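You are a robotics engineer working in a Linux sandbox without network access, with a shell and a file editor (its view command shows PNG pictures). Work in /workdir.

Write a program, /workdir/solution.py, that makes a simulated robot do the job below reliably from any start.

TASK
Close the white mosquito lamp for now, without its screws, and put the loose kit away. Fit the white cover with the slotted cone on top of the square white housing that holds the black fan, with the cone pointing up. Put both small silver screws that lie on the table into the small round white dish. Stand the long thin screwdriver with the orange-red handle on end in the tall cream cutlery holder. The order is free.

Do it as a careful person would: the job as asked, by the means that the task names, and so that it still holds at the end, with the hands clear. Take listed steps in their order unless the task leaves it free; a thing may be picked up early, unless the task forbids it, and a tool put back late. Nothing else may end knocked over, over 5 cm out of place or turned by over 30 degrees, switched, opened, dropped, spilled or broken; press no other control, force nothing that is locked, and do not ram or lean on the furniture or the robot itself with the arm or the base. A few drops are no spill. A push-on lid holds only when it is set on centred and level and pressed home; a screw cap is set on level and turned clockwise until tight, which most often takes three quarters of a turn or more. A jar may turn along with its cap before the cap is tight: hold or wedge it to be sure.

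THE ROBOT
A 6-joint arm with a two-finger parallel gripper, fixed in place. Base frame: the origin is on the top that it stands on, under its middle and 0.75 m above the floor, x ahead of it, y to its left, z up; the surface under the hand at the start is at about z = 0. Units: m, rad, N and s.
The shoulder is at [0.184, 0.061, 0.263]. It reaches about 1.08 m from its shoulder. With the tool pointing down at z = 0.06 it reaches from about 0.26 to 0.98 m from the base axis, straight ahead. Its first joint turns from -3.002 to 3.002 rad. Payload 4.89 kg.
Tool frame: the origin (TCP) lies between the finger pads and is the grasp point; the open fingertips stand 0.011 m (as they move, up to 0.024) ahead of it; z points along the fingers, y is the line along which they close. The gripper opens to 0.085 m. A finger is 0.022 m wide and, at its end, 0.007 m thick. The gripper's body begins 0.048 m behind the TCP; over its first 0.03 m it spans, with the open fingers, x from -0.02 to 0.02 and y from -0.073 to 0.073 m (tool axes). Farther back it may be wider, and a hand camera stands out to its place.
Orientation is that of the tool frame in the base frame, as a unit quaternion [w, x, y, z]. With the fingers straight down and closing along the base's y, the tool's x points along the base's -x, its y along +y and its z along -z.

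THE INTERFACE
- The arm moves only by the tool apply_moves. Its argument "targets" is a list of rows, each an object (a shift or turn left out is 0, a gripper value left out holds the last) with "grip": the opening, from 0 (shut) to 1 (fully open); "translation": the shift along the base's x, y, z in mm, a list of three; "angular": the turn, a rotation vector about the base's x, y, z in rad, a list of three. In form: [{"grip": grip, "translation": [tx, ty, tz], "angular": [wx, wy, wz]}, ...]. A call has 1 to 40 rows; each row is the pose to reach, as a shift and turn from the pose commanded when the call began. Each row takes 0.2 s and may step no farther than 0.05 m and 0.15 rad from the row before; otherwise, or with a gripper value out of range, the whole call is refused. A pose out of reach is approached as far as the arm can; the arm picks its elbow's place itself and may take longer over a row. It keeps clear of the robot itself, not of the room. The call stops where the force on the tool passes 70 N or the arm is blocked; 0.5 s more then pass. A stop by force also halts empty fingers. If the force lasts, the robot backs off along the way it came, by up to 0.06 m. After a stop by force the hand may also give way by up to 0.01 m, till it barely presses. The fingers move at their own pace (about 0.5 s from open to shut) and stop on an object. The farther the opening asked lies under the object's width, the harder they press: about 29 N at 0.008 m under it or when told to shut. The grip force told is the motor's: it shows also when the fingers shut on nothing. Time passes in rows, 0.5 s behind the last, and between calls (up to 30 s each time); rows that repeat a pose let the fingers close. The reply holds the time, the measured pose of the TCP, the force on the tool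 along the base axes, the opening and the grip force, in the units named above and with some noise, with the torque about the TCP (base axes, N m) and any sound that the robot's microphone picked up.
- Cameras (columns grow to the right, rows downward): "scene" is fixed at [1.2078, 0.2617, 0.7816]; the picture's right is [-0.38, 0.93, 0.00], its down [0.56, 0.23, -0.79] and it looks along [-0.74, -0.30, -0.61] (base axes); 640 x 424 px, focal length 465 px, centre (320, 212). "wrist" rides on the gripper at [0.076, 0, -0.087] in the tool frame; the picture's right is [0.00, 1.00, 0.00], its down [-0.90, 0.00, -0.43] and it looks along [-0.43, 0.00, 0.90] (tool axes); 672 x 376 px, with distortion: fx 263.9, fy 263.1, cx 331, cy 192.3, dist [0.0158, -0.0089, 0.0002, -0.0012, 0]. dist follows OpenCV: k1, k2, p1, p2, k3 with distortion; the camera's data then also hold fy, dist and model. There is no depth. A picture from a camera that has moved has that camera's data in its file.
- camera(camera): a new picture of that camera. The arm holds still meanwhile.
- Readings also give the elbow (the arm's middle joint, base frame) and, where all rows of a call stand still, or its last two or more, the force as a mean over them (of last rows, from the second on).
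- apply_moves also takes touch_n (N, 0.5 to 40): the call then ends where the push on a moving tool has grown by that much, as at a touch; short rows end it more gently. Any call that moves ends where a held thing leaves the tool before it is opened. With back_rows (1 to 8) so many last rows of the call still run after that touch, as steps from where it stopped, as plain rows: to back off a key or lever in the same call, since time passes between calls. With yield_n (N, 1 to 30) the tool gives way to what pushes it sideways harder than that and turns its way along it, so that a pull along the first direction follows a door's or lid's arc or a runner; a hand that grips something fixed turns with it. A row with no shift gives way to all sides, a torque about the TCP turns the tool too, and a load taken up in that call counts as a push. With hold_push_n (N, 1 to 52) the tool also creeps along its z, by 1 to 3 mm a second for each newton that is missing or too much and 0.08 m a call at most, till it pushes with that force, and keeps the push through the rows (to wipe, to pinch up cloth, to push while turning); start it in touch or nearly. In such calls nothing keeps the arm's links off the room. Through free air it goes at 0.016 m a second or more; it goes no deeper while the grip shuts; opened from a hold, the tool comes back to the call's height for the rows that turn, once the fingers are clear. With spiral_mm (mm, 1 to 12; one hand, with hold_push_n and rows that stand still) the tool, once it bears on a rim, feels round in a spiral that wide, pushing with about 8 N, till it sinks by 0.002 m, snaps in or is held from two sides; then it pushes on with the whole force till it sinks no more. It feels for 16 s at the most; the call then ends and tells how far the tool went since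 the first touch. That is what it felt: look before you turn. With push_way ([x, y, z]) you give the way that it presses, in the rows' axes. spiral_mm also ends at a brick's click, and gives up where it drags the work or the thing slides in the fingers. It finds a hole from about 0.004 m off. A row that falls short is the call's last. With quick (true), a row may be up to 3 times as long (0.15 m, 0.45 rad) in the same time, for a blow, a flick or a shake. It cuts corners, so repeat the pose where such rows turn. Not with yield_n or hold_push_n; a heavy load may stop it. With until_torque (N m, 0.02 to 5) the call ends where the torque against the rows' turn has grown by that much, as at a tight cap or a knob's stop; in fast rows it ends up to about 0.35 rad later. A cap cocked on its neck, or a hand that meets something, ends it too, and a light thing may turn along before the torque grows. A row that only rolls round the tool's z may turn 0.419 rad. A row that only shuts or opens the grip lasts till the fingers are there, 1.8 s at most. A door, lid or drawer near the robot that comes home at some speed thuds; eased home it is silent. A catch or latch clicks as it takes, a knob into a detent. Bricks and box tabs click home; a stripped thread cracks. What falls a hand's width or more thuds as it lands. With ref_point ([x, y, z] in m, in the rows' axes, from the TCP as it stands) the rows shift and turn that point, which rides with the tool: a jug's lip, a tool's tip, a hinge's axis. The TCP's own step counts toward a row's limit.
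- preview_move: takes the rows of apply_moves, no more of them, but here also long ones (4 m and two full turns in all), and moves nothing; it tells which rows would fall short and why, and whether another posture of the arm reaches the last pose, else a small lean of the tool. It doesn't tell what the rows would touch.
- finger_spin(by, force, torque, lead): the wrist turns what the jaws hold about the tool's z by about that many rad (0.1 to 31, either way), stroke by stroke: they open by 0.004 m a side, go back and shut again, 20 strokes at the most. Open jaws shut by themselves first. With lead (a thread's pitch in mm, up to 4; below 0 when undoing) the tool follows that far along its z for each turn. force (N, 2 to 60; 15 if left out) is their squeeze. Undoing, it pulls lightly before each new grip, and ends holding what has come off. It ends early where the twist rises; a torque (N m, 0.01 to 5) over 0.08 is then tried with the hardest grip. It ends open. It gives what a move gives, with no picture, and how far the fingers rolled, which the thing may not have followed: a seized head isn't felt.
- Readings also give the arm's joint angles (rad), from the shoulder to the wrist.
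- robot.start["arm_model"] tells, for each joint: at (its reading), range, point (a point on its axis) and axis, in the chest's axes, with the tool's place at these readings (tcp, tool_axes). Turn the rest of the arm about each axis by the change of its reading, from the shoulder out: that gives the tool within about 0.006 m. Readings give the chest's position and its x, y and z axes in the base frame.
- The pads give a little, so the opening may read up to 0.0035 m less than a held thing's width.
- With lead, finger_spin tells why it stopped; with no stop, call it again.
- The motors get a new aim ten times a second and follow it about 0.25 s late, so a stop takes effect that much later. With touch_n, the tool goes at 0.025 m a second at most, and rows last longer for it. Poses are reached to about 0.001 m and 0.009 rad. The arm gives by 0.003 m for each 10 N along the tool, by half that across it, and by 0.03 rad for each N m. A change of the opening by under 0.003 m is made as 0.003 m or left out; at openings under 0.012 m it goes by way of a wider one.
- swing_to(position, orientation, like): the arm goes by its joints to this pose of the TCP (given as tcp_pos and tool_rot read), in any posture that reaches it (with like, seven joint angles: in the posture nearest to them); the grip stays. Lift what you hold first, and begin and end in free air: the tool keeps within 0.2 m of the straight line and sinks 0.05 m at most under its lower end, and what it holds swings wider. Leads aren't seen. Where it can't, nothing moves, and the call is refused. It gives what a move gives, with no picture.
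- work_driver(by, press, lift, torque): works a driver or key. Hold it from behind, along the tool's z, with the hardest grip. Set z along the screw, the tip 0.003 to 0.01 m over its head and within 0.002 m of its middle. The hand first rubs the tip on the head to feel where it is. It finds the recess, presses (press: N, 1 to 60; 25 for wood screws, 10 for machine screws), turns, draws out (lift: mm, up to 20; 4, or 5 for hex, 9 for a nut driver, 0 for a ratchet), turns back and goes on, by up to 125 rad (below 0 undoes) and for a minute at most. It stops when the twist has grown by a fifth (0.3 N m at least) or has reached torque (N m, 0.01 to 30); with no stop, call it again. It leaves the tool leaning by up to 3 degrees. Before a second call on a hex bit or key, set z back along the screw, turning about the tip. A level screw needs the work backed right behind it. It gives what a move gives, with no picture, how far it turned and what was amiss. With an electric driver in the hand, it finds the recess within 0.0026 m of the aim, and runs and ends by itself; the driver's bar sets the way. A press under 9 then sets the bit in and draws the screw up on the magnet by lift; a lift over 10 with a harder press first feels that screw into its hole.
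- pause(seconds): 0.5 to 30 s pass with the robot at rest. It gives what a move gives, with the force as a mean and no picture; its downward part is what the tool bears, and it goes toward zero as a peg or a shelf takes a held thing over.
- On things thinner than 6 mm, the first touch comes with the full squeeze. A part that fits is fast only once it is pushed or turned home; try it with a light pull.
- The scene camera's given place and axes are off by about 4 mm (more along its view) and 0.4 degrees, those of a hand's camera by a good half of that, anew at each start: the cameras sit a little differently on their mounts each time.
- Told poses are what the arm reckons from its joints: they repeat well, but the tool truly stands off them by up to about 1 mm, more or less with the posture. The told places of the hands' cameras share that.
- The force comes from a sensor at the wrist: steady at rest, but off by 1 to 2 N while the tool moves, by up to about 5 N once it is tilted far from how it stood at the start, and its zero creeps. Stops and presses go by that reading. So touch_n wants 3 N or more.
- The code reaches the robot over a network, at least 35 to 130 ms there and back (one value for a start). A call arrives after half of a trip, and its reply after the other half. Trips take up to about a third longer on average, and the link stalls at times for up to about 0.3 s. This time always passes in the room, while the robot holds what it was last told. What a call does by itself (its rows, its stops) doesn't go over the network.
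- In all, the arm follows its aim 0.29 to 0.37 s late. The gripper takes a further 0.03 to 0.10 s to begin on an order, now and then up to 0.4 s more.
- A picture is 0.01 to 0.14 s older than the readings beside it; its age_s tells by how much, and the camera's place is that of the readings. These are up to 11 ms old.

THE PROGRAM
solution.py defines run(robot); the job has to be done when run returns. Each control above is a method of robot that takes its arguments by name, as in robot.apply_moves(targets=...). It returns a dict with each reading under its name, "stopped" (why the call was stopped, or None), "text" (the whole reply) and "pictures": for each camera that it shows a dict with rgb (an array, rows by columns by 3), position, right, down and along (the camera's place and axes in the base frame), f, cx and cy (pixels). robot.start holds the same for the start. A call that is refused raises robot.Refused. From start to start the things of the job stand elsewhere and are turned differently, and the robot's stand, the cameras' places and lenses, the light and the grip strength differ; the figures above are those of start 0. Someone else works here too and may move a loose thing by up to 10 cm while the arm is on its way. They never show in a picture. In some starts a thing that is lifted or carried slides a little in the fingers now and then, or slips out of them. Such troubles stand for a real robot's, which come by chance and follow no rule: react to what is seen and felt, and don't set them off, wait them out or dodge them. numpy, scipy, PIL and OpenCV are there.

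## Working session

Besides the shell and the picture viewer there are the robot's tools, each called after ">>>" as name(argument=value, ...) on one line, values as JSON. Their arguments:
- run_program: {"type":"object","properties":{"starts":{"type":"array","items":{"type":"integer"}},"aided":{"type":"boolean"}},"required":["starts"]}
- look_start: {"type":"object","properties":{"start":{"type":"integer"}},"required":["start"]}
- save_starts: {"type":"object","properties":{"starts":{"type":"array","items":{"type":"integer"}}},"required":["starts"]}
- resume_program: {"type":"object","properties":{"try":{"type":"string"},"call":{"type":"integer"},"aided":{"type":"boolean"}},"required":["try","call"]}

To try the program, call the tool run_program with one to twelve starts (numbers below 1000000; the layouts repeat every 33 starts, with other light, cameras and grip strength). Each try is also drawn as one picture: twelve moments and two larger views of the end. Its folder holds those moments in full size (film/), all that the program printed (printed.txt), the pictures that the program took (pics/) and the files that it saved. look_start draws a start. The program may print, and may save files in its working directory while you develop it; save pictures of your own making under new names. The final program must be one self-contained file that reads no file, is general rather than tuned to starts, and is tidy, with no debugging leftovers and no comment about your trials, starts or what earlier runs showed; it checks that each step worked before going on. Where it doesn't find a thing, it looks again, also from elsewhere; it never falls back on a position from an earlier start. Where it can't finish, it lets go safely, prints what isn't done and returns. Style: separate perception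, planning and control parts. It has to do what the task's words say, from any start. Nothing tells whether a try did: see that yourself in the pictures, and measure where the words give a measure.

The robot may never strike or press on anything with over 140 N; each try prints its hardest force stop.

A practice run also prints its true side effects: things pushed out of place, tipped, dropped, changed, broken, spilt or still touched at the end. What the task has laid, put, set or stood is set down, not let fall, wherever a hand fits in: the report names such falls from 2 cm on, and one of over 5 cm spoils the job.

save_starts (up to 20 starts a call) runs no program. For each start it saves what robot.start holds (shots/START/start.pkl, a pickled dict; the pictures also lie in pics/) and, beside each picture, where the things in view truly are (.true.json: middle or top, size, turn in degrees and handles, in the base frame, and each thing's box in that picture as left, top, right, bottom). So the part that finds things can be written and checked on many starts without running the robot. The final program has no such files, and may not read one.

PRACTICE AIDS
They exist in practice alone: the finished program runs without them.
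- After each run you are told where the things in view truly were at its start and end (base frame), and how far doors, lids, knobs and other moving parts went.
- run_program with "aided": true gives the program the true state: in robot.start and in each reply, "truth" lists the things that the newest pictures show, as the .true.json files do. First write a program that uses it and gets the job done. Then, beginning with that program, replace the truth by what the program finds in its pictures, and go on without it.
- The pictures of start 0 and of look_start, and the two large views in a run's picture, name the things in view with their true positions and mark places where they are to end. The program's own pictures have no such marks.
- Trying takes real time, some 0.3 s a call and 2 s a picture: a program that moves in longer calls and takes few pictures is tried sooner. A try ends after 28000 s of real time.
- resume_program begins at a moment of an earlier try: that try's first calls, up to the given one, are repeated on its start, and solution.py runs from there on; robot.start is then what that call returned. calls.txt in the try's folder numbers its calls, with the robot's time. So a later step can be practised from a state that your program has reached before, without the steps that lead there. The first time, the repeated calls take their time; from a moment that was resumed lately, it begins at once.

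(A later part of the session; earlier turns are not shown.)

>>> run_program(starts=[1,3,5,7,9,13,15,20,22,24], aided=true)

```text
start 1: the program ran to its end; ended at 222 s after 154 calls; force stops 0; side effects: none; picture: runs/007_start1/film.png
truly, at the start (base frame, m): slotted cone cover middle [0.627, -0.401, 0.027], turned -162.0 degrees; mosquito lamp housing middle [0.612, -0.218, 0.04], turned 87.0 degrees; small dish middle [0.64, 0.3, 0.011], turned 90.0 degrees; red screwdriver middle [0.641, 0.146, 0.006], turned 94.0 degrees; cutlery holder middle [0.543, 0.05, 0.11], turned 81.0 degrees; warm button middle [0.382, -0.386, 0.186], slid to -0.0 (shut 0.0, open 0.002); cook button middle [0.402, -0.364, 0.186], slid to -0.0 (shut 0.0, open 0.002); stop button middle [0.242, -0.398, 0.186], slid to -0.0 (shut 0.0, open 0.002); rice cooker lid middle [0.3, -0.279, 0.173], turned to 0.1 degrees (shut 0.0, open 88.0); rice cooker middle [0.3, -0.275, 0.079], turned 97.0 degrees
truly, at the end (base frame, m): slotted cone cover middle [0.613, -0.218, 0.102], turned -93.0 degrees; mosquito lamp housing middle [0.612, -0.218, 0.04], turned 87.0 degrees; long screw middle [0.639, 0.287, 0.006], turned -58.0 degrees; small dish middle [0.64, 0.3, 0.011], turned 90.0 degrees; long screw middle [0.638, 0.31, 0.006], turned -60.0 degrees; red screwdriver middle [0.522, 0.047, 0.112], turned 87.0 degrees; cutlery holder middle [0.543, 0.05, 0.11], turned 81.0 degrees; hot air brush switch middle [0.45, 0.133, 0.048], slid to -0.0 (shut 0.0, open 0.014); clear drip tray middle [0.543, 0.049, 0.013], turned 81.0 degrees; marker cap middle [0.463, 0.076, 0.008], turned -39.0 degrees; black screwdriver middle [0.625, -0.046, 0.011], turned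 -64.0 degrees; hot air brush middle [0.443, 0.12, 0.024], turned 92.0 degrees; green marker middle [0.433, 0.04, 0.008], turned -39.0 degrees; fan lead middle [0.572, -0.189, 0.077]; fan rotor middle [0.611, -0.217, 0.066], turned to 4.9 degrees (shut 0.0, open 360.0); rice cooker handle middle [0.284, -0.155, 0.13], turned to -0.0 degrees (shut 0.0, open 98.0)
truly, parts that move: warm button slides from 0 (shut) to 2 (open) mm: -0 at the start, -0 to -0 on the way, -0 at the end; cook button slides from 0 (shut) to 2 (open) mm: -0 at the start, -0 to -0 on the way, -0 at the end; stop button slides from 0 (shut) to 2 (open) mm: -0 at the start, -0 to -0 on the way, -0 at the end; rice cooker lid turns from 0 (shut) to 88 (open) degrees: 0.1 at the start, 0.1 to 0.1 on the way, 0.1 at the end; fan rotor turns from 0 (shut) to 360 (open) degrees: 5 at the start, 4.9 to 5 on the way, 4.9 at the end; rice cooker handle turns from 0 (shut) to 98 (open) degrees: -0 at the start, -0 to -0 on the way, -0 at the end; hot air brush switch slides from 0 (shut) to 14 (open) mm: -0 at the start, -0 to -0 on the way, -0 at the end; middle right parts cabinet drawer slides from 0 (shut) to 109 (open) mm: 0 at the start, 0 to 0 on the way, 0 at the end
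.0337 0.0 None []
go [0.7245 0.1518 0.0227] -> [0.7253, 0.1522, 0.0246] [-0.38, -0.031, 0.924, -0.013] F [0.8, 1.5, -0.7] w 0.0337 0.1 stopped in row 8: the force on the tool changed by as much as was asked; the commanded pose now lies on the row's line, as far along as the tool got []
go [0.7253 0.1522 0.0256] -> [0.7244, 0.1517, 0.0255] [-0.38, -0.031, 0.924, -0.013] F [1.1, 1.5, -2.3] w 0.0337 0.1 None []
    driverdown red screwdriver [0.641, 0.146, 0.006] 94.0 92
go [0.7253 0.1522 0.0256] -> [0.7244, 0.1517, 0.0256] [-0.38, -0.031, 0.924, -0.013] F [1.0, 1.4, -1.8] w 0.0175 29.8 None []
go [0.7253 0.1522 0.0556] -> [0.7247, 0.1521, 0.0549] [-0.38, -0.031, 0.924, -0.013] F [0.6, 1.2, -3.1] w 0.0175 29.8 None []
    driverheld red screwdriver [0.641, 0.147, 0.036] 94.0 92
go [0.7253 0.1522 0.3056] -> [0.7227, 0.152, 0.305] [-0.378, -0.031, 0.925, -0.013] F [1.2, 0.8, -3.1] w 0.0175 29.8 None []
    driverhigh red screwdriver [0.639, 0.146, 0.285] 94.0 92
    driverhigh cutlery holder [0.543, 0.05, 0.11] 81.0 0
go [0.66   0.1522 0.42  ] -> [0.6597, 0.1522, 0.4195] [0.383, -0.001, 0.924, 0.0] F [-0.7, -1.6, 0.0] w 0.0175 30.0 None []
    driververt red screwdriver [0.678, 0.152, 0.335] 90.0 178
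    driververt cutlery holder [0.543, 0.05, 0.11] 81.0 0
go [0.5203 0.05   0.4062] -> [0.5189, 0.0503, 0.4051] [0.383, -0.001, 0.924, 0.0] F [-0.6, -2.3, 1.1] w 0.0175 30.1 None []
    driverover red screwdriver [0.538, 0.05, 0.322] 90.0 178
    driverover cutlery holder [0.543, 0.05, 0.11] 81.0 0
go [0.5203 0.05   0.2562] -> [0.5194, 0.0502, 0.256] [0.383, -0.001, 0.924, 0.0] F [-0.5, -2.2, 1.7] w 0.0175 30.1 None []
    driverin red screwdriver [0.538, 0.05, 0.172] 90.0 178
    driverin cutlery holder [0.543, 0.05, 0.11] 81.0 0
go [0.5203 0.05   0.1762] -> [0.5196, 0.05, 0.1984] [0.383, -0.001, 0.924, 0.0] F [-1.9, -2.2, 1.9] w 0.0175 29.3 stopped in row 22: the force on the tool changed by as much as was asked; the commanded pose now lies on the row's line, as far along as the tool got []
go [0.5196 0.05   0.1984] -> [0.5196, 0.05, 0.1983] [0.383, -0.001, 0.924, 0.0] F [-1.3, -2.3, 0.7] w 0.0297 0.0 None []
go [0.4772 0.05   0.2408] -> [0.4773, 0.05, 0.2405] [0.383, -0.002, 0.924, 0.001] F [0.1, -2.0, 0.4] w 0.0297 0.1 None []
go [0.563 0.05  0.3  ] -> [0.5624, 0.0494, 0.3001] [-0.002, 0.0, 1.0, -0.002] F [-0.4, -0.4, -0.6] w 0.0851 0.1 None []
    driverdone red screwdriver [0.522, 0.047, 0.112] 87.0 167
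    driverdone cutlery holder [0.543, 0.05, 0.11] 81.0 0

start 3: the program ran to its end; ended at 255 s after 183 calls; force stops 0; side effects: none; picture: runs/007_start3/film.png
truly, at the start (base frame, m): slotted cone cover middle [0.56, -0.426, 0.027], turned 38.0 degrees; mosquito lamp housing middle [0.612, -0.219, 0.04], turned 87.0 degrees; small dish middle [0.64, 0.3, 0.011], turned 90.0 degrees; red screwdriver middle [0.641, 0.146, 0.006], turned 94.0 degrees; cutlery holder middle [0.543, 0.05, 0.11], turned 81.0 degrees
truly, at the end (base frame, m): slotted cone cover middle [0.612, -0.219, 0.102], turned 87.0 degrees; mosquito lamp housing middle [0.611, -0.219, 0.04], turned 87.0 degrees; long screw middle [0.639, 0.311, 0.006], turned 139.0 degrees; small dish middle [0.64, 0.3, 0.011], turned 90.0 degrees; long screw middle [0.65, -0.109, 0.002], turned 80.0 degrees; red screwdriver middle [0.522, 0.046, 0.112], turned 82.0 degrees; cutlery holder middle [0.543, 0.05, 0.11], turned 81.0 degrees; hot air brush switch middle [0.45, 0.133, 0.048], slid to -0.0 (shut 0.0, open 0.014); clear drip tray middle [0.543, 0.049, 0.013], turned 81.0 degrees; marker cap middle [0.463, 0.076, 0.008], turned -39.0 degrees; black screwdriver middle [0.625, -0.047, 0.011], turned -64.0 degrees; hot air brush middle [0.443, 0.119, 0.024], turned 92.0 degrees; green marker middle [0.433, 0.04, 0.008], turned -39.0 degrees; fan lead middle [0.571, -0.19, 0.077]; fan rotor middle [0.611, -0.218, 0.066], turned to 4.9 degrees (shut 0.0, open 360.0); rice cooker handle middle [0.284, -0.155, 0.13], turned to -0.0 degrees (shut 0.0, open 98.0)
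truly, parts that move: cook button slides from 0 (shut) to 2 (open) mm: -0 at the start, -0 to -0 on the way, -0 at the end; rice cooker lid turns from 0 (shut) to 88 (open) degrees: 0.1 at the start, 0.1 to 0.1 on the way, 0.1 at the end; fan rotor turns from 0 (shut) to 360 (open) degrees: 5 at the start, 4.9 to 5 on the way, 4.9 at the end; rice cooker handle turns from 0 (shut) to 98 (open) degrees: -0 at the start, -0 to -0 on the way, -0 at the end; hot air brush switch slides from 0 (shut) to 14 (open) mm: -0 at the start, -0 to -0 on the way, -0 at the end; top third parts cabinet drawer slides from 0 (shut) to 109 (open) mm: 0 at the start, 0 to 0 on the way, 0 at the end; middle second parts cabinet drawer slides from 0 (shut) to 109 (open) mm: 0 at the start, 0 to 0 on the way, 0 at the end; bottom right parts cabinet drawer slides from 0 (shut) to 109 (open) mm: 0 at the start, 0 to 0 on the way, 0 at the end
36 0.1 None []
go [0.7245 0.1518 0.0227] -> [0.7243, 0.1513, 0.025] [-0.383, -0.032, 0.923, -0.016] F [0.6, -0.1, 0.7] w 0.0336 0.2 stopped in row 8: the force on the tool changed by as much as was asked; the commanded pose now lies on the row's line, as far along as the tool got []
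go [0.7243 0.1513 0.026 ] -> [0.7243, 0.1513, 0.0257] [-0.383, -0.032, 0.923, -0.016] F [0.9, -0.1, 0.0] w 0.0336 0.1 None []
    driverdown red screwdriver [0.641, 0.146, 0.006] 94.0 92
go [0.7243 0.1513 0.026 ] -> [0.7243, 0.1512, 0.0258] [-0.382, -0.032, 0.923, -0.016] F [0.7, -0.1, 0.0] w 0.0176 32.0 None []
go [0.7243 0.1513 0.056 ] -> [0.7244, 0.1512, 0.0556] [-0.382, -0.032, 0.923, -0.016] F [1.0, 0.3, -0.5] w 0.0176 32.2 None []
    driverheld red screwdriver [0.641, 0.145, 0.036] 94.0 92
go [0.7243 0.1513 0.306 ] -> [0.7234, 0.151, 0.2991] [-0.382, -0.032, 0.924, -0.016] F [0.5, 0.0, -0.2] w 0.0176 31.2 None []
    driverhigh red screwdriver [0.64, 0.145, 0.279] 94.0 92
    driverhigh cutlery holder [0.543, 0.05, 0.11] 81.0 0
go [0.66   0.1513 0.42  ] -> [0.6586, 0.1511, 0.4133] [0.384, -0.002, 0.923, 0.0] F [-0.1, 1.2, -0.7] w 0.0176 32.1 None []
    driververt red screwdriver [0.678, 0.151, 0.329] 90.0 178
    driververt cutlery holder [0.543, 0.05, 0.11] 81.0 0
go [0.5203 0.05   0.4062] -> [0.5193, 0.0502, 0.3998] [0.383, -0.002, 0.924, 0.0] F [0.1, 1.1, -0.3] w 0.0176 32.0 None []
    driverover red screwdriver [0.539, 0.05, 0.316] 90.0 178
    driverover cutlery holder [0.543, 0.05, 0.11] 81.0 0
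go [0.5203 0.05   0.2562] -> [0.5192, 0.0498, 0.2495] [0.383, -0.002, 0.924, 0.0] F [-0.3, 0.6, -0.1] w 0.0176 31.5 None []
    driverin red screwdriver [0.538, 0.05, 0.166] 90.0 178
    driverin cutlery holder [0.543, 0.05, 0.11] 81.0 0
go [0.5203 0.05   0.1762] -> [0.5195, 0.0495, 0.1983] [0.383, -0.002, 0.924, 0.0] F [-0.1, 1.0, 1.4] w 0.0176 32.3 stopped in row 19: the force on the tool changed by as much as was asked; the commanded pose now lies on the row's line, as far along as the tool got []
go [0.5195 0.0495 0.1983] -> [0.5195, 0.0495, 0.1983] [0.383, -0.002, 0.924, 0.0] F [-0.2, 0.8, 0.2] w 0.0291 0.0 None []
go [0.4771 0.0495 0.2407] -> [0.4763, 0.05, 0.2393] [0.384, -0.002, 0.923, 0.001] F [0.0, 0.8, -0.4] w 0.0291 0.0 None []
go [0.563 0.05  0.3  ] -> [0.5624, 0.0501, 0.3004] [0.001, 0.001, 1.0, 0.002] F [0.1, 0.3, -0.3] w 0.0851 0.1 None []
    driverdone red screwdriver [0.522, 0.046, 0.112] 82.0 167
    driverdone cutlery holder [0.543, 0.05, 0.11] 81.0 0

start 5: the program ran to its end; ended at 217 s after 154 calls; force stops 0; side effects: none; picture: runs/007_start5/film.png
truly, at the start (base frame, m): slotted cone cover middle [0.67, -0.443, 0.027], turned 114.0 degrees; mosquito lamp housing middle [0.612, -0.169, 0.04], turned 87.0 degrees; small dish middle [0.697, 0.324, 0.011], turned 78.0 degrees; red screwdriver middle [0.641, 0.196, 0.006], turned 94.0 degrees; cutlery holder middle [0.543, 0.1, 0.11], turned 81.0 degrees; hot air brush switch middle [0.45, 0.183, 0.048], slid to -0.0 (shut 0.0, open 0.014)
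truly, at the end (base frame, m): slotted cone cover middle [0.612, -0.169, 0.102], turned 88.0 degrees; mosquito lamp housing middle [0.612, -0.169, 0.04], turned 87.0 degrees; long screw middle [0.694, 0.31, 0.006], turned -61.0 degrees; small dish middle [0.697, 0.324, 0.011], turned 78.0 degrees; long screw middle [0.694, 0.335, 0.006], turned -64.0 degrees; red screwdriver middle [0.559, 0.113, 0.11], turned 85.0 degrees; cutlery holder middle [0.543, 0.1, 0.11], turned 81.0 degrees; hot air brush switch middle [0.45, 0.183, 0.048], slid to -0.0 (shut 0.0, open 0.014); clear drip tray middle [0.543, 0.099, 0.013], turned 81.0 degrees; marker cap middle [0.463, 0.126, 0.008], turned -39.0 degrees; black screwdriver middle [0.625, 0.003, 0.011], turned -64.0 degrees; hot air brush middle [0.443, 0.169, 0.024], turned 92.0 degrees; green marker middle [0.433, 0.09, 0.008], turned -39.0 degrees; fan lead middle [0.571, -0.14, 0.077]; fan rotor middle [0.611, -0.168, 0.066], turned to 5.0 degrees (shut 0.0, open 360.0); rice cooker handle middle [0.284, -0.105, 0.13], turned to -0.0 degrees (shut 0.0, open 98.0)
truly, parts that move: hot air brush switch slides from 0 (shut) to 14 (open) mm: -0 at the start, -0 to -0 on the way, -0 at the end; cook button slides from 0 (shut) to 2 (open) mm: -0 at the start, -0 to -0 on the way, -0 at the end; warm button slides from 0 (shut) to 2 (open) mm: -0 at the start, -0 to -0 on the way, -0 at the end; rice cooker lid turns from 0 (shut) to 88 (open) degrees: 0.1 at the start, 0.1 to 0.1 on the way, 0.1 at the end; fan rotor turns from 0 (shut) to 360 (open) degrees: 5 at the start, 5 to 5 on the way, 5 at the end; rice cooker handle turns from 0 (shut) to 98 (open) degrees: -0 at the start, -0 to -0 on the way, -0 at the end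; top right parts cabinet drawer slides from 0 (shut) to 109 (open) mm: 0 at the start, 0 to 0 on the way, 0 at the end; top third parts cabinet drawer slides from 0 (shut) to 109 (open) mm: 0 at the start, 0 to 0 on the way, 0 at the end
 None []
go [0.7245 0.2018 0.0227] -> [0.721, 0.2015, 0.0249] [-0.362, -0.031, 0.932, -0.015] F [0.1, 4.9, 1.9] w 0.0344 0.3 stopped in row 8: the force on the tool changed by as much as was asked; the commanded pose now lies on the row's line, as far along as the tool got []
go [0.721  0.2015 0.0259] -> [0.7212, 0.2015, 0.0258] [-0.361, -0.03, 0.932, -0.015] F [-0.5, 4.8, 1.2] w 0.0344 0.1 None []
    driverdown red screwdriver [0.641, 0.196, 0.006] 94.0 92
go [0.721  0.2015 0.0259] -> [0.7212, 0.2015, 0.0259] [-0.361, -0.03, 0.932, -0.015] F [-0.1, 5.0, 1.6] w 0.0177 35.9 None []
go [0.721  0.2015 0.0559] -> [0.7221, 0.2017, 0.0555] [-0.361, -0.03, 0.932, -0.015] F [-0.4, 5.0, 0.0] w 0.0177 36.3 None []
    driverheld red screwdriver [0.642, 0.196, 0.036] 94.0 92
go [0.721  0.2015 0.3059] -> [0.7194, 0.2014, 0.3053] [-0.36, -0.031, 0.932, -0.013] F [-1.0, 4.8, 0.3] w 0.0177 36.0 None []
    driverhigh red screwdriver [0.64, 0.196, 0.285] 94.0 92
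    driverhigh cutlery holder [0.543, 0.1, 0.11] 81.0 0
go [0.66   0.2015 0.42  ] -> [0.6599, 0.2013, 0.4201] [0.383, -0.002, 0.924, 0.001] F [3.0, -3.1, -1.1] w 0.0177 35.2 None []
    driververt red screwdriver [0.675, 0.202, 0.339] 91.0 180
    driververt cutlery holder [0.543, 0.1, 0.11] 81.0 0
go [0.5203 0.1    0.4062] -> [0.5205, 0.1005, 0.4061] [0.382, -0.003, 0.924, 0.002] F [2.5, -3.4, -1.1] w 0.0177 35.8 None []
    driverover red screwdriver [0.536, 0.101, 0.325] 91.0 179
    driverover cutlery holder [0.543, 0.1, 0.11] 81.0 0
go [0.5203 0.1    0.2562] -> [0.5203, 0.0999, 0.2565] [0.383, -0.003, 0.924, 0.002] F [2.5, -3.3, -0.7] w 0.0177 35.2 None []
    driverin red screwdriver [0.536, 0.1, 0.175] 91.0 180
    driverin cutlery holder [0.543, 0.1, 0.11] 81.0 0
go [0.5203 0.1    0.1762] -> [0.5204, 0.1001, 0.1957] [0.383, -0.003, 0.924, 0.002] F [2.5, -3.0, 0.2] w 0.0177 35.6 stopped in row 23: the force on the tool changed by as much as was asked; the commanded pose now lies on the row's line, as far along as the tool got []
go [0.5204 0.1001 0.1957] -> [0.5204, 0.1001, 0.1957] [0.383, -0.003, 0.924, 0.002] F [2.8, -3.4, -1.3] w 0.0293 0.1 None []
go [0.478  0.1001 0.2381] -> [0.4777, 0.1003, 0.2376] [0.384, -0.003, 0.924, 0.002] F [2.1, -3.6, -1.3] w 0.0293 0.0 None []
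go [0.563 0.1   0.3  ] -> [0.5627, 0.1004, 0.2999] [0.001, 0.001, 1.0, -0.003] F [-0.1, 0.5, 0.3] w 0.0851 0.1 None []
    driverdone red screwdriver [0.559, 0.113, 0.11] 85.0 162
    driverdone cutlery holder [0.543, 0.1, 0.11] 81.0 0

start 7: the program ran to its end; ended at 213 s after 154 calls; force stops 0; side effects: none; picture: runs/007_start7/film.png
truly, at the start (base frame, m): slotted cone cover middle [0.673, -0.494, 0.027], turned 88.0 degrees; mosquito lamp housing middle [0.612, -0.218, 0.04], turned 87.0 degrees; small dish middle [0.64, 0.3, 0.011], turned 90.0 degrees; red screwdriver middle [0.641, 0.146, 0.006], turned 94.0 degrees; cutlery holder middle [0.543, 0.05, 0.11], turned 81.0 degrees; hot air brush switch middle [0.45, 0.133, 0.048], slid to -0.0 (shut 0.0, open 0.014)
truly, at the end (base frame, m): slotted cone cover middle [0.612, -0.219, 0.102], turned 87.0 degrees; mosquito lamp housing middle [0.612, -0.218, 0.04], turned 87.0 degrees; long screw middle [0.638, 0.285, 0.006], turned -60.0 degrees; small dish middle [0.64, 0.3, 0.011], turned 90.0 degrees; long screw middle [0.639, 0.31, 0.006], turned -63.0 degrees; red screwdriver middle [0.545, 0.047, 0.103], turned 94.0 degrees; cutlery holder middle [0.543, 0.05, 0.11], turned 81.0 degrees; hot air brush switch middle [0.45, 0.133, 0.048], slid to -0.0 (shut 0.0, open 0.014); clear drip tray middle [0.543, 0.049, 0.013], turned 81.0 degrees; marker cap middle [0.463, 0.076, 0.008], turned -39.0 degrees; black screwdriver middle [0.625, -0.046, 0.011], turned -64.0 degrees; hot air brush middle [0.443, 0.12, 0.024], turned 92.0 degrees; green marker middle [0.433, 0.04, 0.008], turned -39.0 degrees; fan lead middle [0.571, -0.19, 0.077]; fan rotor middle [0.611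, -0.218, 0.066], turned to 5.0 degrees (shut 0.0, open 360.0); rice cooker handle middle [0.284, -0.155, 0.13], turned to -0.0 degrees (shut 0.0, open 98.0)
truly, parts that move: hot air brush switch slides from 0 (shut) to 14 (open) mm: -0 at the start, -0 to -0 on the way, -0 at the end; cook button slides from 0 (shut) to 2 (open) mm: -0 at the start, -0 to -0 on the way, -0 at the end; rice cooker lid turns from 0 (shut) to 88 (open) degrees: 0.1 at the start, 0.1 to 0.1 on the way, 0.1 at the end; fan rotor turns from 0 (shut) to 360 (open) degrees: 5 at the start, 5 to 5 on the way, 5 at the end; rice cooker handle turns from 0 (shut) to 98 (open) degrees: -0 at the start, -0 to -0 on the way, -0 at the end; middle right parts cabinet drawer slides from 0 (shut) to 109 (open) mm: 0 at the start, 0 to 0 on the way, 0 at the end; top left parts cabinet drawer slides from 0 (shut) to 109 (open) mm: 0 at the start, 0 to 0 on the way, 0 at the end; middle second parts cabinet drawer slides from 0 (shut) to 109 (open) mm: 0 at the start, 0 to 0 on the way, 0 at the end
45 0.1518 0.0227] -> [0.7244, 0.1523, 0.0239] [-0.385, -0.034, 0.922, -0.014] F [-0.4, -2.5, 2.8] w 0.0336 0.1 stopped in row 8: the force on the tool changed by as much as was asked; the commanded pose now lies on the row's line, as far along as the tool got []
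go [0.7244 0.1523 0.0249] -> [0.7244, 0.1524, 0.0247] [-0.385, -0.033, 0.922, -0.014] F [-0.4, -2.6, 2.0] w 0.0336 0.0 None []
    driverdown red screwdriver [0.641, 0.146, 0.006] 94.0 92
go [0.7244 0.1523 0.0249] -> [0.7244, 0.1523, 0.0247] [-0.385, -0.033, 0.922, -0.014] F [-0.5, -2.6, 1.8] w 0.0177 31.1 None []
go [0.7244 0.1523 0.0549] -> [0.7244, 0.1523, 0.0554] [-0.384, -0.033, 0.923, -0.014] F [-0.5, -2.6, 1.3] w 0.0177 30.9 None []
    driverheld red screwdriver [0.641, 0.146, 0.036] 94.0 92
go [0.7244 0.1523 0.3049] -> [0.7225, 0.1516, 0.2989] [-0.383, -0.033, 0.923, -0.014] F [-0.8, -2.3, 1.4] w 0.0177 30.5 None []
    driverhigh red screwdriver [0.639, 0.145, 0.28] 94.0 92
    driverhigh cutlery holder [0.543, 0.05, 0.11] 81.0 0
go [0.66   0.1523 0.42  ] -> [0.6584, 0.1517, 0.4138] [0.384, -0.001, 0.923, 0.001] F [-1.8, 2.7, -1.4] w 0.0177 31.1 None []
    driververt red screwdriver [0.678, 0.151, 0.33] 90.0 177
    driververt cutlery holder [0.543, 0.05, 0.11] 81.0 0
go [0.5203 0.05   0.4062] -> [0.5193, 0.0496, 0.3994] [0.386, -0.001, 0.922, 0.002] F [-1.7, 3.0, -1.5] w 0.0177 30.7 None []
    driverover red screwdriver [0.539, 0.049, 0.316] 90.0 177
    driverover cutlery holder [0.543, 0.05, 0.11] 81.0 0
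go [0.5203 0.05   0.2562] -> [0.5195, 0.0495, 0.2493] [0.387, -0.002, 0.922, 0.002] F [-2.0, 2.5, -1.1] w 0.0177 31.1 None []
    driverin red screwdriver [0.54, 0.049, 0.166] 90.0 177
    driverin cutlery holder [0.543, 0.05, 0.11] 81.0 0
go [0.5203 0.05   0.1762] -> [0.5194, 0.0499, 0.1982] [0.387, -0.002, 0.922, 0.002] F [-1.8, 2.4, 0.0] w 0.0177 30.5 stopped in row 20: the force on the tool changed by as much as was asked; the commanded pose now lies on the row's line, as far along as the tool got []
go [0.5194 0.0499 0.1982] -> [0.5193, 0.0499, 0.1982] [0.387, -0.002, 0.922, 0.002] F [-2.1, 2.5, -0.5] w 0.0292 0.1 None []
go [0.477  0.0499 0.2406] -> [0.4766, 0.0499, 0.2401] [0.388, -0.001, 0.922, 0.002] F [-1.4, 2.4, -1.2] w 0.0292 0.1 None []
go [0.563 0.05  0.3  ] -> [0.5624, 0.0497, 0.3006] [-0.001, 0.0, 1.0, -0.003] F [-0.7, 0.2, -0.6] w 0.0849 0.1 None []
    driverdone red screwdriver [0.545, 0.047, 0.103] 94.0 151
    driverdone cutlery holder [0.543, 0.05, 0.11] 81.0 0

start 9: the program ran to its end; ended at 219 s after 154 calls; force stops 0; side effects: none; picture: runs/007_start9/film.png
truly, at the start (base frame, m): slotted cone cover middle [0.671, -0.483, 0.027], turned -104.0 degrees; mosquito lamp housing middle [0.612, -0.218, 0.04], turned 87.0 degrees; small dish middle [0.64, 0.3, 0.011], turned 90.0 degrees; red screwdriver middle [0.641, 0.146, 0.006], turned 94.0 degrees; cutlery holder middle [0.543, 0.05, 0.11], turned 81.0 degrees; warm button middle [0.382, -0.386, 0.186], slid to -0.0 (shut 0.0, open 0.002); cook button middle [0.402, -0.364, 0.186], slid to -0.0 (shut 0.0, open 0.002); stop button middle [0.242, -0.398, 0.186], slid to -0.0 (shut 0.0, open 0.002); rice cooker lid middle [0.3, -0.279, 0.173], turned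 to 0.1 degrees (shut 0.0, open 88.0); rice cooker middle [0.3, -0.275, 0.079], turned 97.0 degrees; rice cooker handle middle [0.284, -0.155, 0.13], turned to -0.0 degrees (shut 0.0, open 98.0)
truly, at the end (base frame, m): slotted cone cover middle [0.611, -0.218, 0.102], turned -94.0 degrees; mosquito lamp housing middle [0.611, -0.218, 0.04], turned 87.0 degrees; long screw middle [0.638, 0.289, 0.006], turned -59.0 degrees; small dish middle [0.64, 0.3, 0.011], turned 90.0 degrees; long screw middle [0.638, 0.312, 0.006], turned -66.0 degrees; red screwdriver middle [0.522, 0.047, 0.112], turned 85.0 degrees; cutlery holder middle [0.543, 0.05, 0.11], turned 81.0 degrees; hot air brush switch middle [0.45, 0.133, 0.048], slid to -0.0 (shut 0.0, open 0.014); clear drip tray middle [0.543, 0.049, 0.013], turned 81.0 degrees; marker cap middle [0.463, 0.076, 0.008], turned -39.0 degrees; black screwdriver middle [0.625, -0.046, 0.011], turned -64.0 degrees; hot air brush middle [0.443, 0.12, 0.024], turned 92.0 degrees; green marker middle [0.433, 0.04, 0.008], turned -39.0 degrees; fan lead middle [0.571, -0.19, 0.076]; fan rotor middle [0.611, -0.218, 0.066], turned to 4.8 degrees (shut 0.0, open 360.0); rice cooker handle middle [0.284, -0.155, 0.13], turned to -0.0 degrees (shut 0.0, open 98.0)
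truly, parts that move: warm button slides from 0 (shut) to 2 (open) mm: -0 at the start, -0 to -0 on the way, -0 at the end; cook button slides from 0 (shut) to 2 (open) mm: -0 at the start, -0 to -0 on the way, -0 at the end; stop button slides from 0 (shut) to 2 (open) mm: -0 at the start, -0 to -0 on the way, -0 at the end; rice cooker lid turns from 0 (shut) to 88 (open) degrees: 0.1 at the start, 0.1 to 0.1 on the way, 0.1 at the end; rice cooker handle turns from 0 (shut) to 98 (open) degrees: -0 at the start, -0 to -0 on the way, -0 at the end; fan rotor turns from 0 (shut) to 360 (open) degrees: 5 at the start, 4.8 to 5 on the way, 4.8 at the end; hot air brush switch slides from 0 (shut) to 14 (open) mm: -0 at the start, -0 to -0 on the way, -0 at the end; middle right parts cabinet drawer slides from 0 (shut) to 109 (open) mm: 0 at the start, 0 to 0 on the way, 0 at the end
335 0.1 None []
go [0.7245 0.1518 0.0227] -> [0.7241, 0.1527, 0.0245] [-0.383, -0.033, 0.923, -0.012] F [0.4, 1.1, -0.5] w 0.0335 0.2 stopped in row 8: the force on the tool changed by as much as was asked; the commanded pose now lies on the row's line, as far along as the tool got []
go [0.7241 0.1527 0.0255] -> [0.7241, 0.1528, 0.0258] [-0.383, -0.034, 0.923, -0.012] F [0.1, 0.9, -1.3] w 0.0335 0.1 None []
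    driverdown red screwdriver [0.641, 0.146, 0.006] 94.0 92
go [0.7241 0.1527 0.0255] -> [0.7241, 0.1528, 0.0258] [-0.383, -0.034, 0.923, -0.012] F [0.2, 0.8, -1.1] w 0.0175 29.8 None []
go [0.7241 0.1527 0.0555] -> [0.7242, 0.1528, 0.0552] [-0.383, -0.034, 0.923, -0.012] F [0.1, 0.8, -2.7] w 0.0175 29.9 None []
    driverheld red screwdriver [0.641, 0.148, 0.036] 94.0 92
go [0.7241 0.1527 0.3055] -> [0.7234, 0.1526, 0.2981] [-0.382, -0.034, 0.924, -0.012] F [0.2, 0.5, -2.3] w 0.0175 29.6 None []
    driverhigh red screwdriver [0.64, 0.147, 0.279] 94.0 92
    driverhigh cutlery holder [0.543, 0.05, 0.11] 81.0 0
go [0.66   0.1527 0.42  ] -> [0.6589, 0.1526, 0.4125] [0.383, 0.0, 0.924, -0.001] F [0.0, 1.2, 2.4] w 0.0175 29.7 None []
    driververt red screwdriver [0.678, 0.153, 0.329] 90.0 178
    driververt cutlery holder [0.543, 0.05, 0.11] 81.0 0
go [0.5203 0.05   0.4062] -> [0.5193, 0.0501, 0.3982] [0.383, 0.0, 0.924, -0.001] F [0.3, 0.9, 2.8] w 0.0175 29.5 None []
    driverover red screwdriver [0.539, 0.05, 0.315] 90.0 178
    driverover cutlery holder [0.543, 0.05, 0.11] 81.0 0
go [0.5203 0.05   0.2562] -> [0.5194, 0.0498, 0.2488] [0.384, -0.001, 0.923, -0.002] F [0.3, 1.1, 2.5] w 0.0175 29.8 None []
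    driverin red screwdriver [0.539, 0.05, 0.165] 90.0 178
    driverin cutlery holder [0.543, 0.05, 0.11] 81.0 0
go [0.5203 0.05   0.1762] -> [0.5196, 0.0495, 0.1984] [0.384, 0.0, 0.923, -0.002] F [-0.2, 0.9, 3.3] w 0.0175 29.4 stopped in row 19: the force on the tool changed by as much as was asked; the commanded pose now lies on the row's line, as far along as the tool got []
go [0.5196 0.0495 0.1984] -> [0.5195, 0.0495, 0.1983] [0.384, 0.0, 0.923, -0.002] F [-0.3, 1.1, 2.7] w 0.0296 0.0 None []
go [0.4772 0.0495 0.2408] -> [0.4768, 0.0505, 0.2398] [0.384, 0.0, 0.923, -0.001] F [0.5, 0.6, 2.8] w 0.0296 0.0 None []
go [0.563 0.05  0.3  ] -> [0.5629, 0.0503, 0.2996] [0.001, 0.001, 1.0, 0.001] F [0.1, 1.0, -0.8] w 0.0852 0.1 None []
    driverdone red screwdriver [0.522, 0.047, 0.112] 85.0 167
    driverdone cutlery holder [0.543, 0.05, 0.11] 81.0 0

start 13: the program ran to its end; ended at 205 s after 154 calls; force stops 0; side effects: none; picture: runs/007_start13/film.png
truly, at the start (base frame, m): slotted cone cover middle [0.696, -0.361, 0.027], turned 81.0 degrees; mosquito lamp housing middle [0.612, -0.218, 0.04], turned 87.0 degrees; long screw middle [0.58, -0.108, 0.002], turned 90.0 degrees; small dish middle [0.64, 0.3, 0.011], turned 90.0 degrees; red screwdriver middle [0.641, 0.146, 0.006], turned 94.0 degrees; cutlery holder middle [0.543, 0.05, 0.11], turned 81.0 degrees; cook button middle [0.402, -0.364, 0.186], slid to -0.0 (shut 0.0, open 0.002); fan lead middle [0.573, -0.19, 0.078]; warm button middle [0.382, -0.386, 0.186], slid to -0.0 (shut 0.0, open 0.002); fan rotor middle [0.611, -0.218, 0.066], turned to 5.0 degrees (shut 0.0, open 360.0); lamp fan middle [0.611, -0.218, 0.065], turned 84.0 degrees; rice cooker lid middle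 [0.3, -0.279, 0.173], turned to 0.1 degrees (shut 0.0, open 88.0); rice cooker handle middle [0.284, -0.155, 0.13], turned to -0.0 degrees (shut 0.0, open 98.0)
truly, at the end (base frame, m): slotted cone cover middle [0.612, -0.219, 0.102], turned 86.0 degrees; mosquito lamp housing middle [0.612, -0.219, 0.04], turned 87.0 degrees; long screw middle [0.638, 0.287, 0.006], turned -60.0 degrees; small dish middle [0.64, 0.3, 0.011], turned 90.0 degrees; long screw middle [0.636, 0.312, 0.006], turned 141.0 degrees; red screwdriver middle [0.522, 0.046, 0.112], turned 88.0 degrees; cutlery holder middle [0.543, 0.05, 0.11], turned 81.0 degrees; hot air brush switch middle [0.45, 0.133, 0.048], slid to -0.0 (shut 0.0, open 0.014); clear drip tray middle [0.543, 0.049, 0.013], turned 81.0 degrees; marker cap middle [0.463, 0.076, 0.008], turned -39.0 degrees; black screwdriver middle [0.625, -0.046, 0.011], turned -64.0 degrees; hot air brush middle [0.443, 0.12, 0.024], turned 92.0 degrees; green marker middle [0.433, 0.04, 0.008], turned -39.0 degrees; fan lead middle [0.571, -0.189, 0.077]; fan rotor middle [0.611, -0.218, 0.066], turned to 5.0 degrees (shut 0.0, open 360.0); rice cooker handle middle [0.284, -0.155, 0.13], turned to -0.0 degrees (shut 0.0, open 98.0)
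truly, parts that move: cook button slides from 0 (shut) to 2 (open) mm: -0 at the start, -0 to -0 on the way, -0 at the end; warm button slides from 0 (shut) to 2 (open) mm: -0 at the start, -0 to -0 on the way, -0 at the end; fan rotor turns from 0 (shut) to 360 (open) degrees: 5 at the start, 5 to 5 on the way, 5 at the end; rice cooker lid turns from 0 (shut) to 88 (open) degrees: 0.1 at the start, 0.1 to 0.1 on the way, 0.1 at the end; rice cooker handle turns from 0 (shut) to 98 (open) degrees: -0 at the start, -0 to -0 on the way, -0 at the end; hot air brush switch slides from 0 (shut) to 14 (open) mm: -0 at the start, -0 to -0 on the way, -0 at the end; bottom right parts cabinet drawer slides from 0 (shut) to 109 (open) mm: 0 at the start, 0 to 0 on the way, 0 at the end; bottom third parts cabinet drawer slides from 0 (shut) to 109 (open) mm: 0 at the start, 0 to 0 on the way, 0 at the end
.7245 0.1518 0.0227] -> [0.7246, 0.1525, 0.0242] [-0.382, -0.033, 0.923, -0.014] F [-0.3, 0.7, 1.7] w 0.0336 0.0 stopped in row 8: the force on the tool changed by as much as was asked; the commanded pose now lies on the row's line, as far along as the tool got []
go [0.7246 0.1525 0.0252] -> [0.7247, 0.1526, 0.0256] [-0.382, -0.033, 0.923, -0.014] F [-0.2, 0.5, 1.0] w 0.0336 0.2 None []
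    driverdown red screwdriver [0.641, 0.146, 0.006] 94.0 92
go [0.7246 0.1525 0.0252] -> [0.7247, 0.1526, 0.0256] [-0.382, -0.033, 0.923, -0.014] F [0.0, 0.5, 1.3] w 0.0177 30.5 None []
go [0.7246 0.1525 0.0552] -> [0.7246, 0.1519, 0.0551] [-0.382, -0.033, 0.924, -0.014] F [0.2, 0.7, 0.3] w 0.0177 30.9 None []
    driverheld red screwdriver [0.641, 0.146, 0.036] 94.0 92
go [0.7246 0.1525 0.3052] -> [0.7234, 0.1525, 0.2994] [-0.381, -0.033, 0.924, -0.014] F [0.0, 0.7, 0.2] w 0.0177 31.0 None []
    driverhigh red screwdriver [0.64, 0.147, 0.28] 94.0 92
    driverhigh cutlery holder [0.543, 0.05, 0.11] 81.0 0
go [0.66   0.1525 0.42  ] -> [0.6585, 0.1523, 0.4138] [0.385, -0.001, 0.923, -0.001] F [-0.4, -1.1, -0.7] w 0.0177 31.0 None []
    driververt red screwdriver [0.678, 0.152, 0.33] 90.0 178
    driververt cutlery holder [0.543, 0.05, 0.11] 81.0 0
go [0.5203 0.05   0.4062] -> [0.5192, 0.0496, 0.3995] [0.384, -0.001, 0.923, -0.001] F [-0.4, -1.6, 0.1] w 0.0177 30.5 None []
    driverover red screwdriver [0.539, 0.05, 0.316] 90.0 178
    driverover cutlery holder [0.543, 0.05, 0.11] 81.0 0
go [0.5203 0.05   0.2562] -> [0.5192, 0.0495, 0.2495] [0.384, -0.001, 0.923, -0.001] F [-0.4, -0.9, -0.6] w 0.0177 31.0 None []
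    driverin red screwdriver [0.538, 0.05, 0.166] 90.0 178
    driverin cutlery holder [0.543, 0.05, 0.11] 81.0 0
go [0.5203 0.05   0.1762] -> [0.5193, 0.0497, 0.1986] [0.384, -0.001, 0.923, -0.001] F [0.0, -1.2, 0.5] w 0.0177 31.0 stopped in row 19: the force on the tool changed by as much as was asked; the commanded pose now lies on the row's line, as far along as the tool got []
go [0.5193 0.0497 0.1986] -> [0.5193, 0.0497, 0.1986] [0.384, -0.001, 0.923, -0.001] F [-0.3, -1.5, 0.1] w 0.0293 0.0 None []
go [0.4769 0.0497 0.241 ] -> [0.4761, 0.0492, 0.2398] [0.385, -0.001, 0.923, 0.0] F [-0.2, -1.4, -0.3] w 0.0296 0.1 None []
go [0.563 0.05  0.3  ] -> [0.5622, 0.0501, 0.3002] [-0.001, -0.001, 1.0, -0.001] F [0.1, 0.5, 0.2] w 0.0851 0.1 None []
    driverdone red screwdriver [0.522, 0.046, 0.112] 88.0 167
    driverdone cutlery holder [0.543, 0.05, 0.11] 81.0 0

start 15: the program ran to its end; ended at 228 s after 161 calls; force stops 0; side effects: none; picture: runs/007_start15/film.png
truly, at the start (base frame, m): slotted cone cover middle [0.684, -0.446, 0.027], turned -101.0 degrees; mosquito lamp housing middle [0.612, -0.168, 0.04], turned 87.0 degrees; small dish middle [0.69, 0.335, 0.011], turned 1.0 degrees; red screwdriver middle [0.641, 0.196, 0.006], turned 94.0 degrees; cutlery holder middle [0.543, 0.1, 0.11], turned 81.0 degrees; fan lead middle [0.573, -0.14, 0.078]; rice cooker handle middle [0.284, -0.105, 0.13], turned to -0.0 degrees (shut 0.0, open 98.0)
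truly, at the end (base frame, m): slotted cone cover middle [0.612, -0.168, 0.102], turned -94.0 degrees; mosquito lamp housing middle [0.612, -0.168, 0.04], turned 87.0 degrees; long screw middle [0.689, 0.318, 0.006], turned -54.0 degrees; small dish middle [0.69, 0.335, 0.011], turned 1.0 degrees; long screw middle [0.688, 0.344, 0.006], turned -58.0 degrees; red screwdriver middle [0.54, 0.104, 0.103], turned 54.0 degrees; cutlery holder middle [0.543, 0.1, 0.11], turned 81.0 degrees; hot air brush switch middle [0.45, 0.183, 0.048], slid to -0.0 (shut 0.0, open 0.014); clear drip tray middle [0.543, 0.099, 0.013], turned 81.0 degrees; marker cap middle [0.463, 0.126, 0.008], turned -39.0 degrees; black screwdriver middle [0.625, 0.004, 0.011], turned -64.0 degrees; hot air brush middle [0.443, 0.17, 0.024], turned 92.0 degrees; green marker middle [0.433, 0.09, 0.008], turned -39.0 degrees; fan lead middle [0.572, -0.14, 0.077]; fan rotor middle [0.611, -0.168, 0.066], turned to 5.0 degrees (shut 0.0, open 360.0); rice cooker handle middle [0.284, -0.105, 0.13], turned to -0.0 degrees (shut 0.0, open 98.0)
truly, parts that move: rice cooker handle turns from 0 (shut) to 98 (open) degrees: -0 at the start, -0 to -0 on the way, -0 at the end; cook button slides from 0 (shut) to 2 (open) mm: -0 at the start, -0 to -0 on the way, -0 at the end; warm button slides from 0 (shut) to 2 (open) mm: -0 at the start, -0 to -0 on the way, -0 at the end; stop button slides from 0 (shut) to 2 (open) mm: -0 at the start, -0 to -0 on the way, -0 at the end; rice cooker lid turns from 0 (shut) to 88 (open) degrees: 0.1 at the start, 0.1 to 0.1 on the way, 0.1 at the end; fan rotor turns from 0 (shut) to 360 (open) degrees: 5 at the start, 5 to 5 on the way, 5 at the end; hot air brush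 switch slides from 0 (shut) to 14 (open) mm: -0 at the start, -0 to -0 on the way, -0 at the end; top right parts cabinet drawer slides from 0 (shut) to 109 (open) mm: 0 at the start, 0 to 0 on the way, 0 at the end
 2.9, 0.3] w 0.0336 0.1 None []
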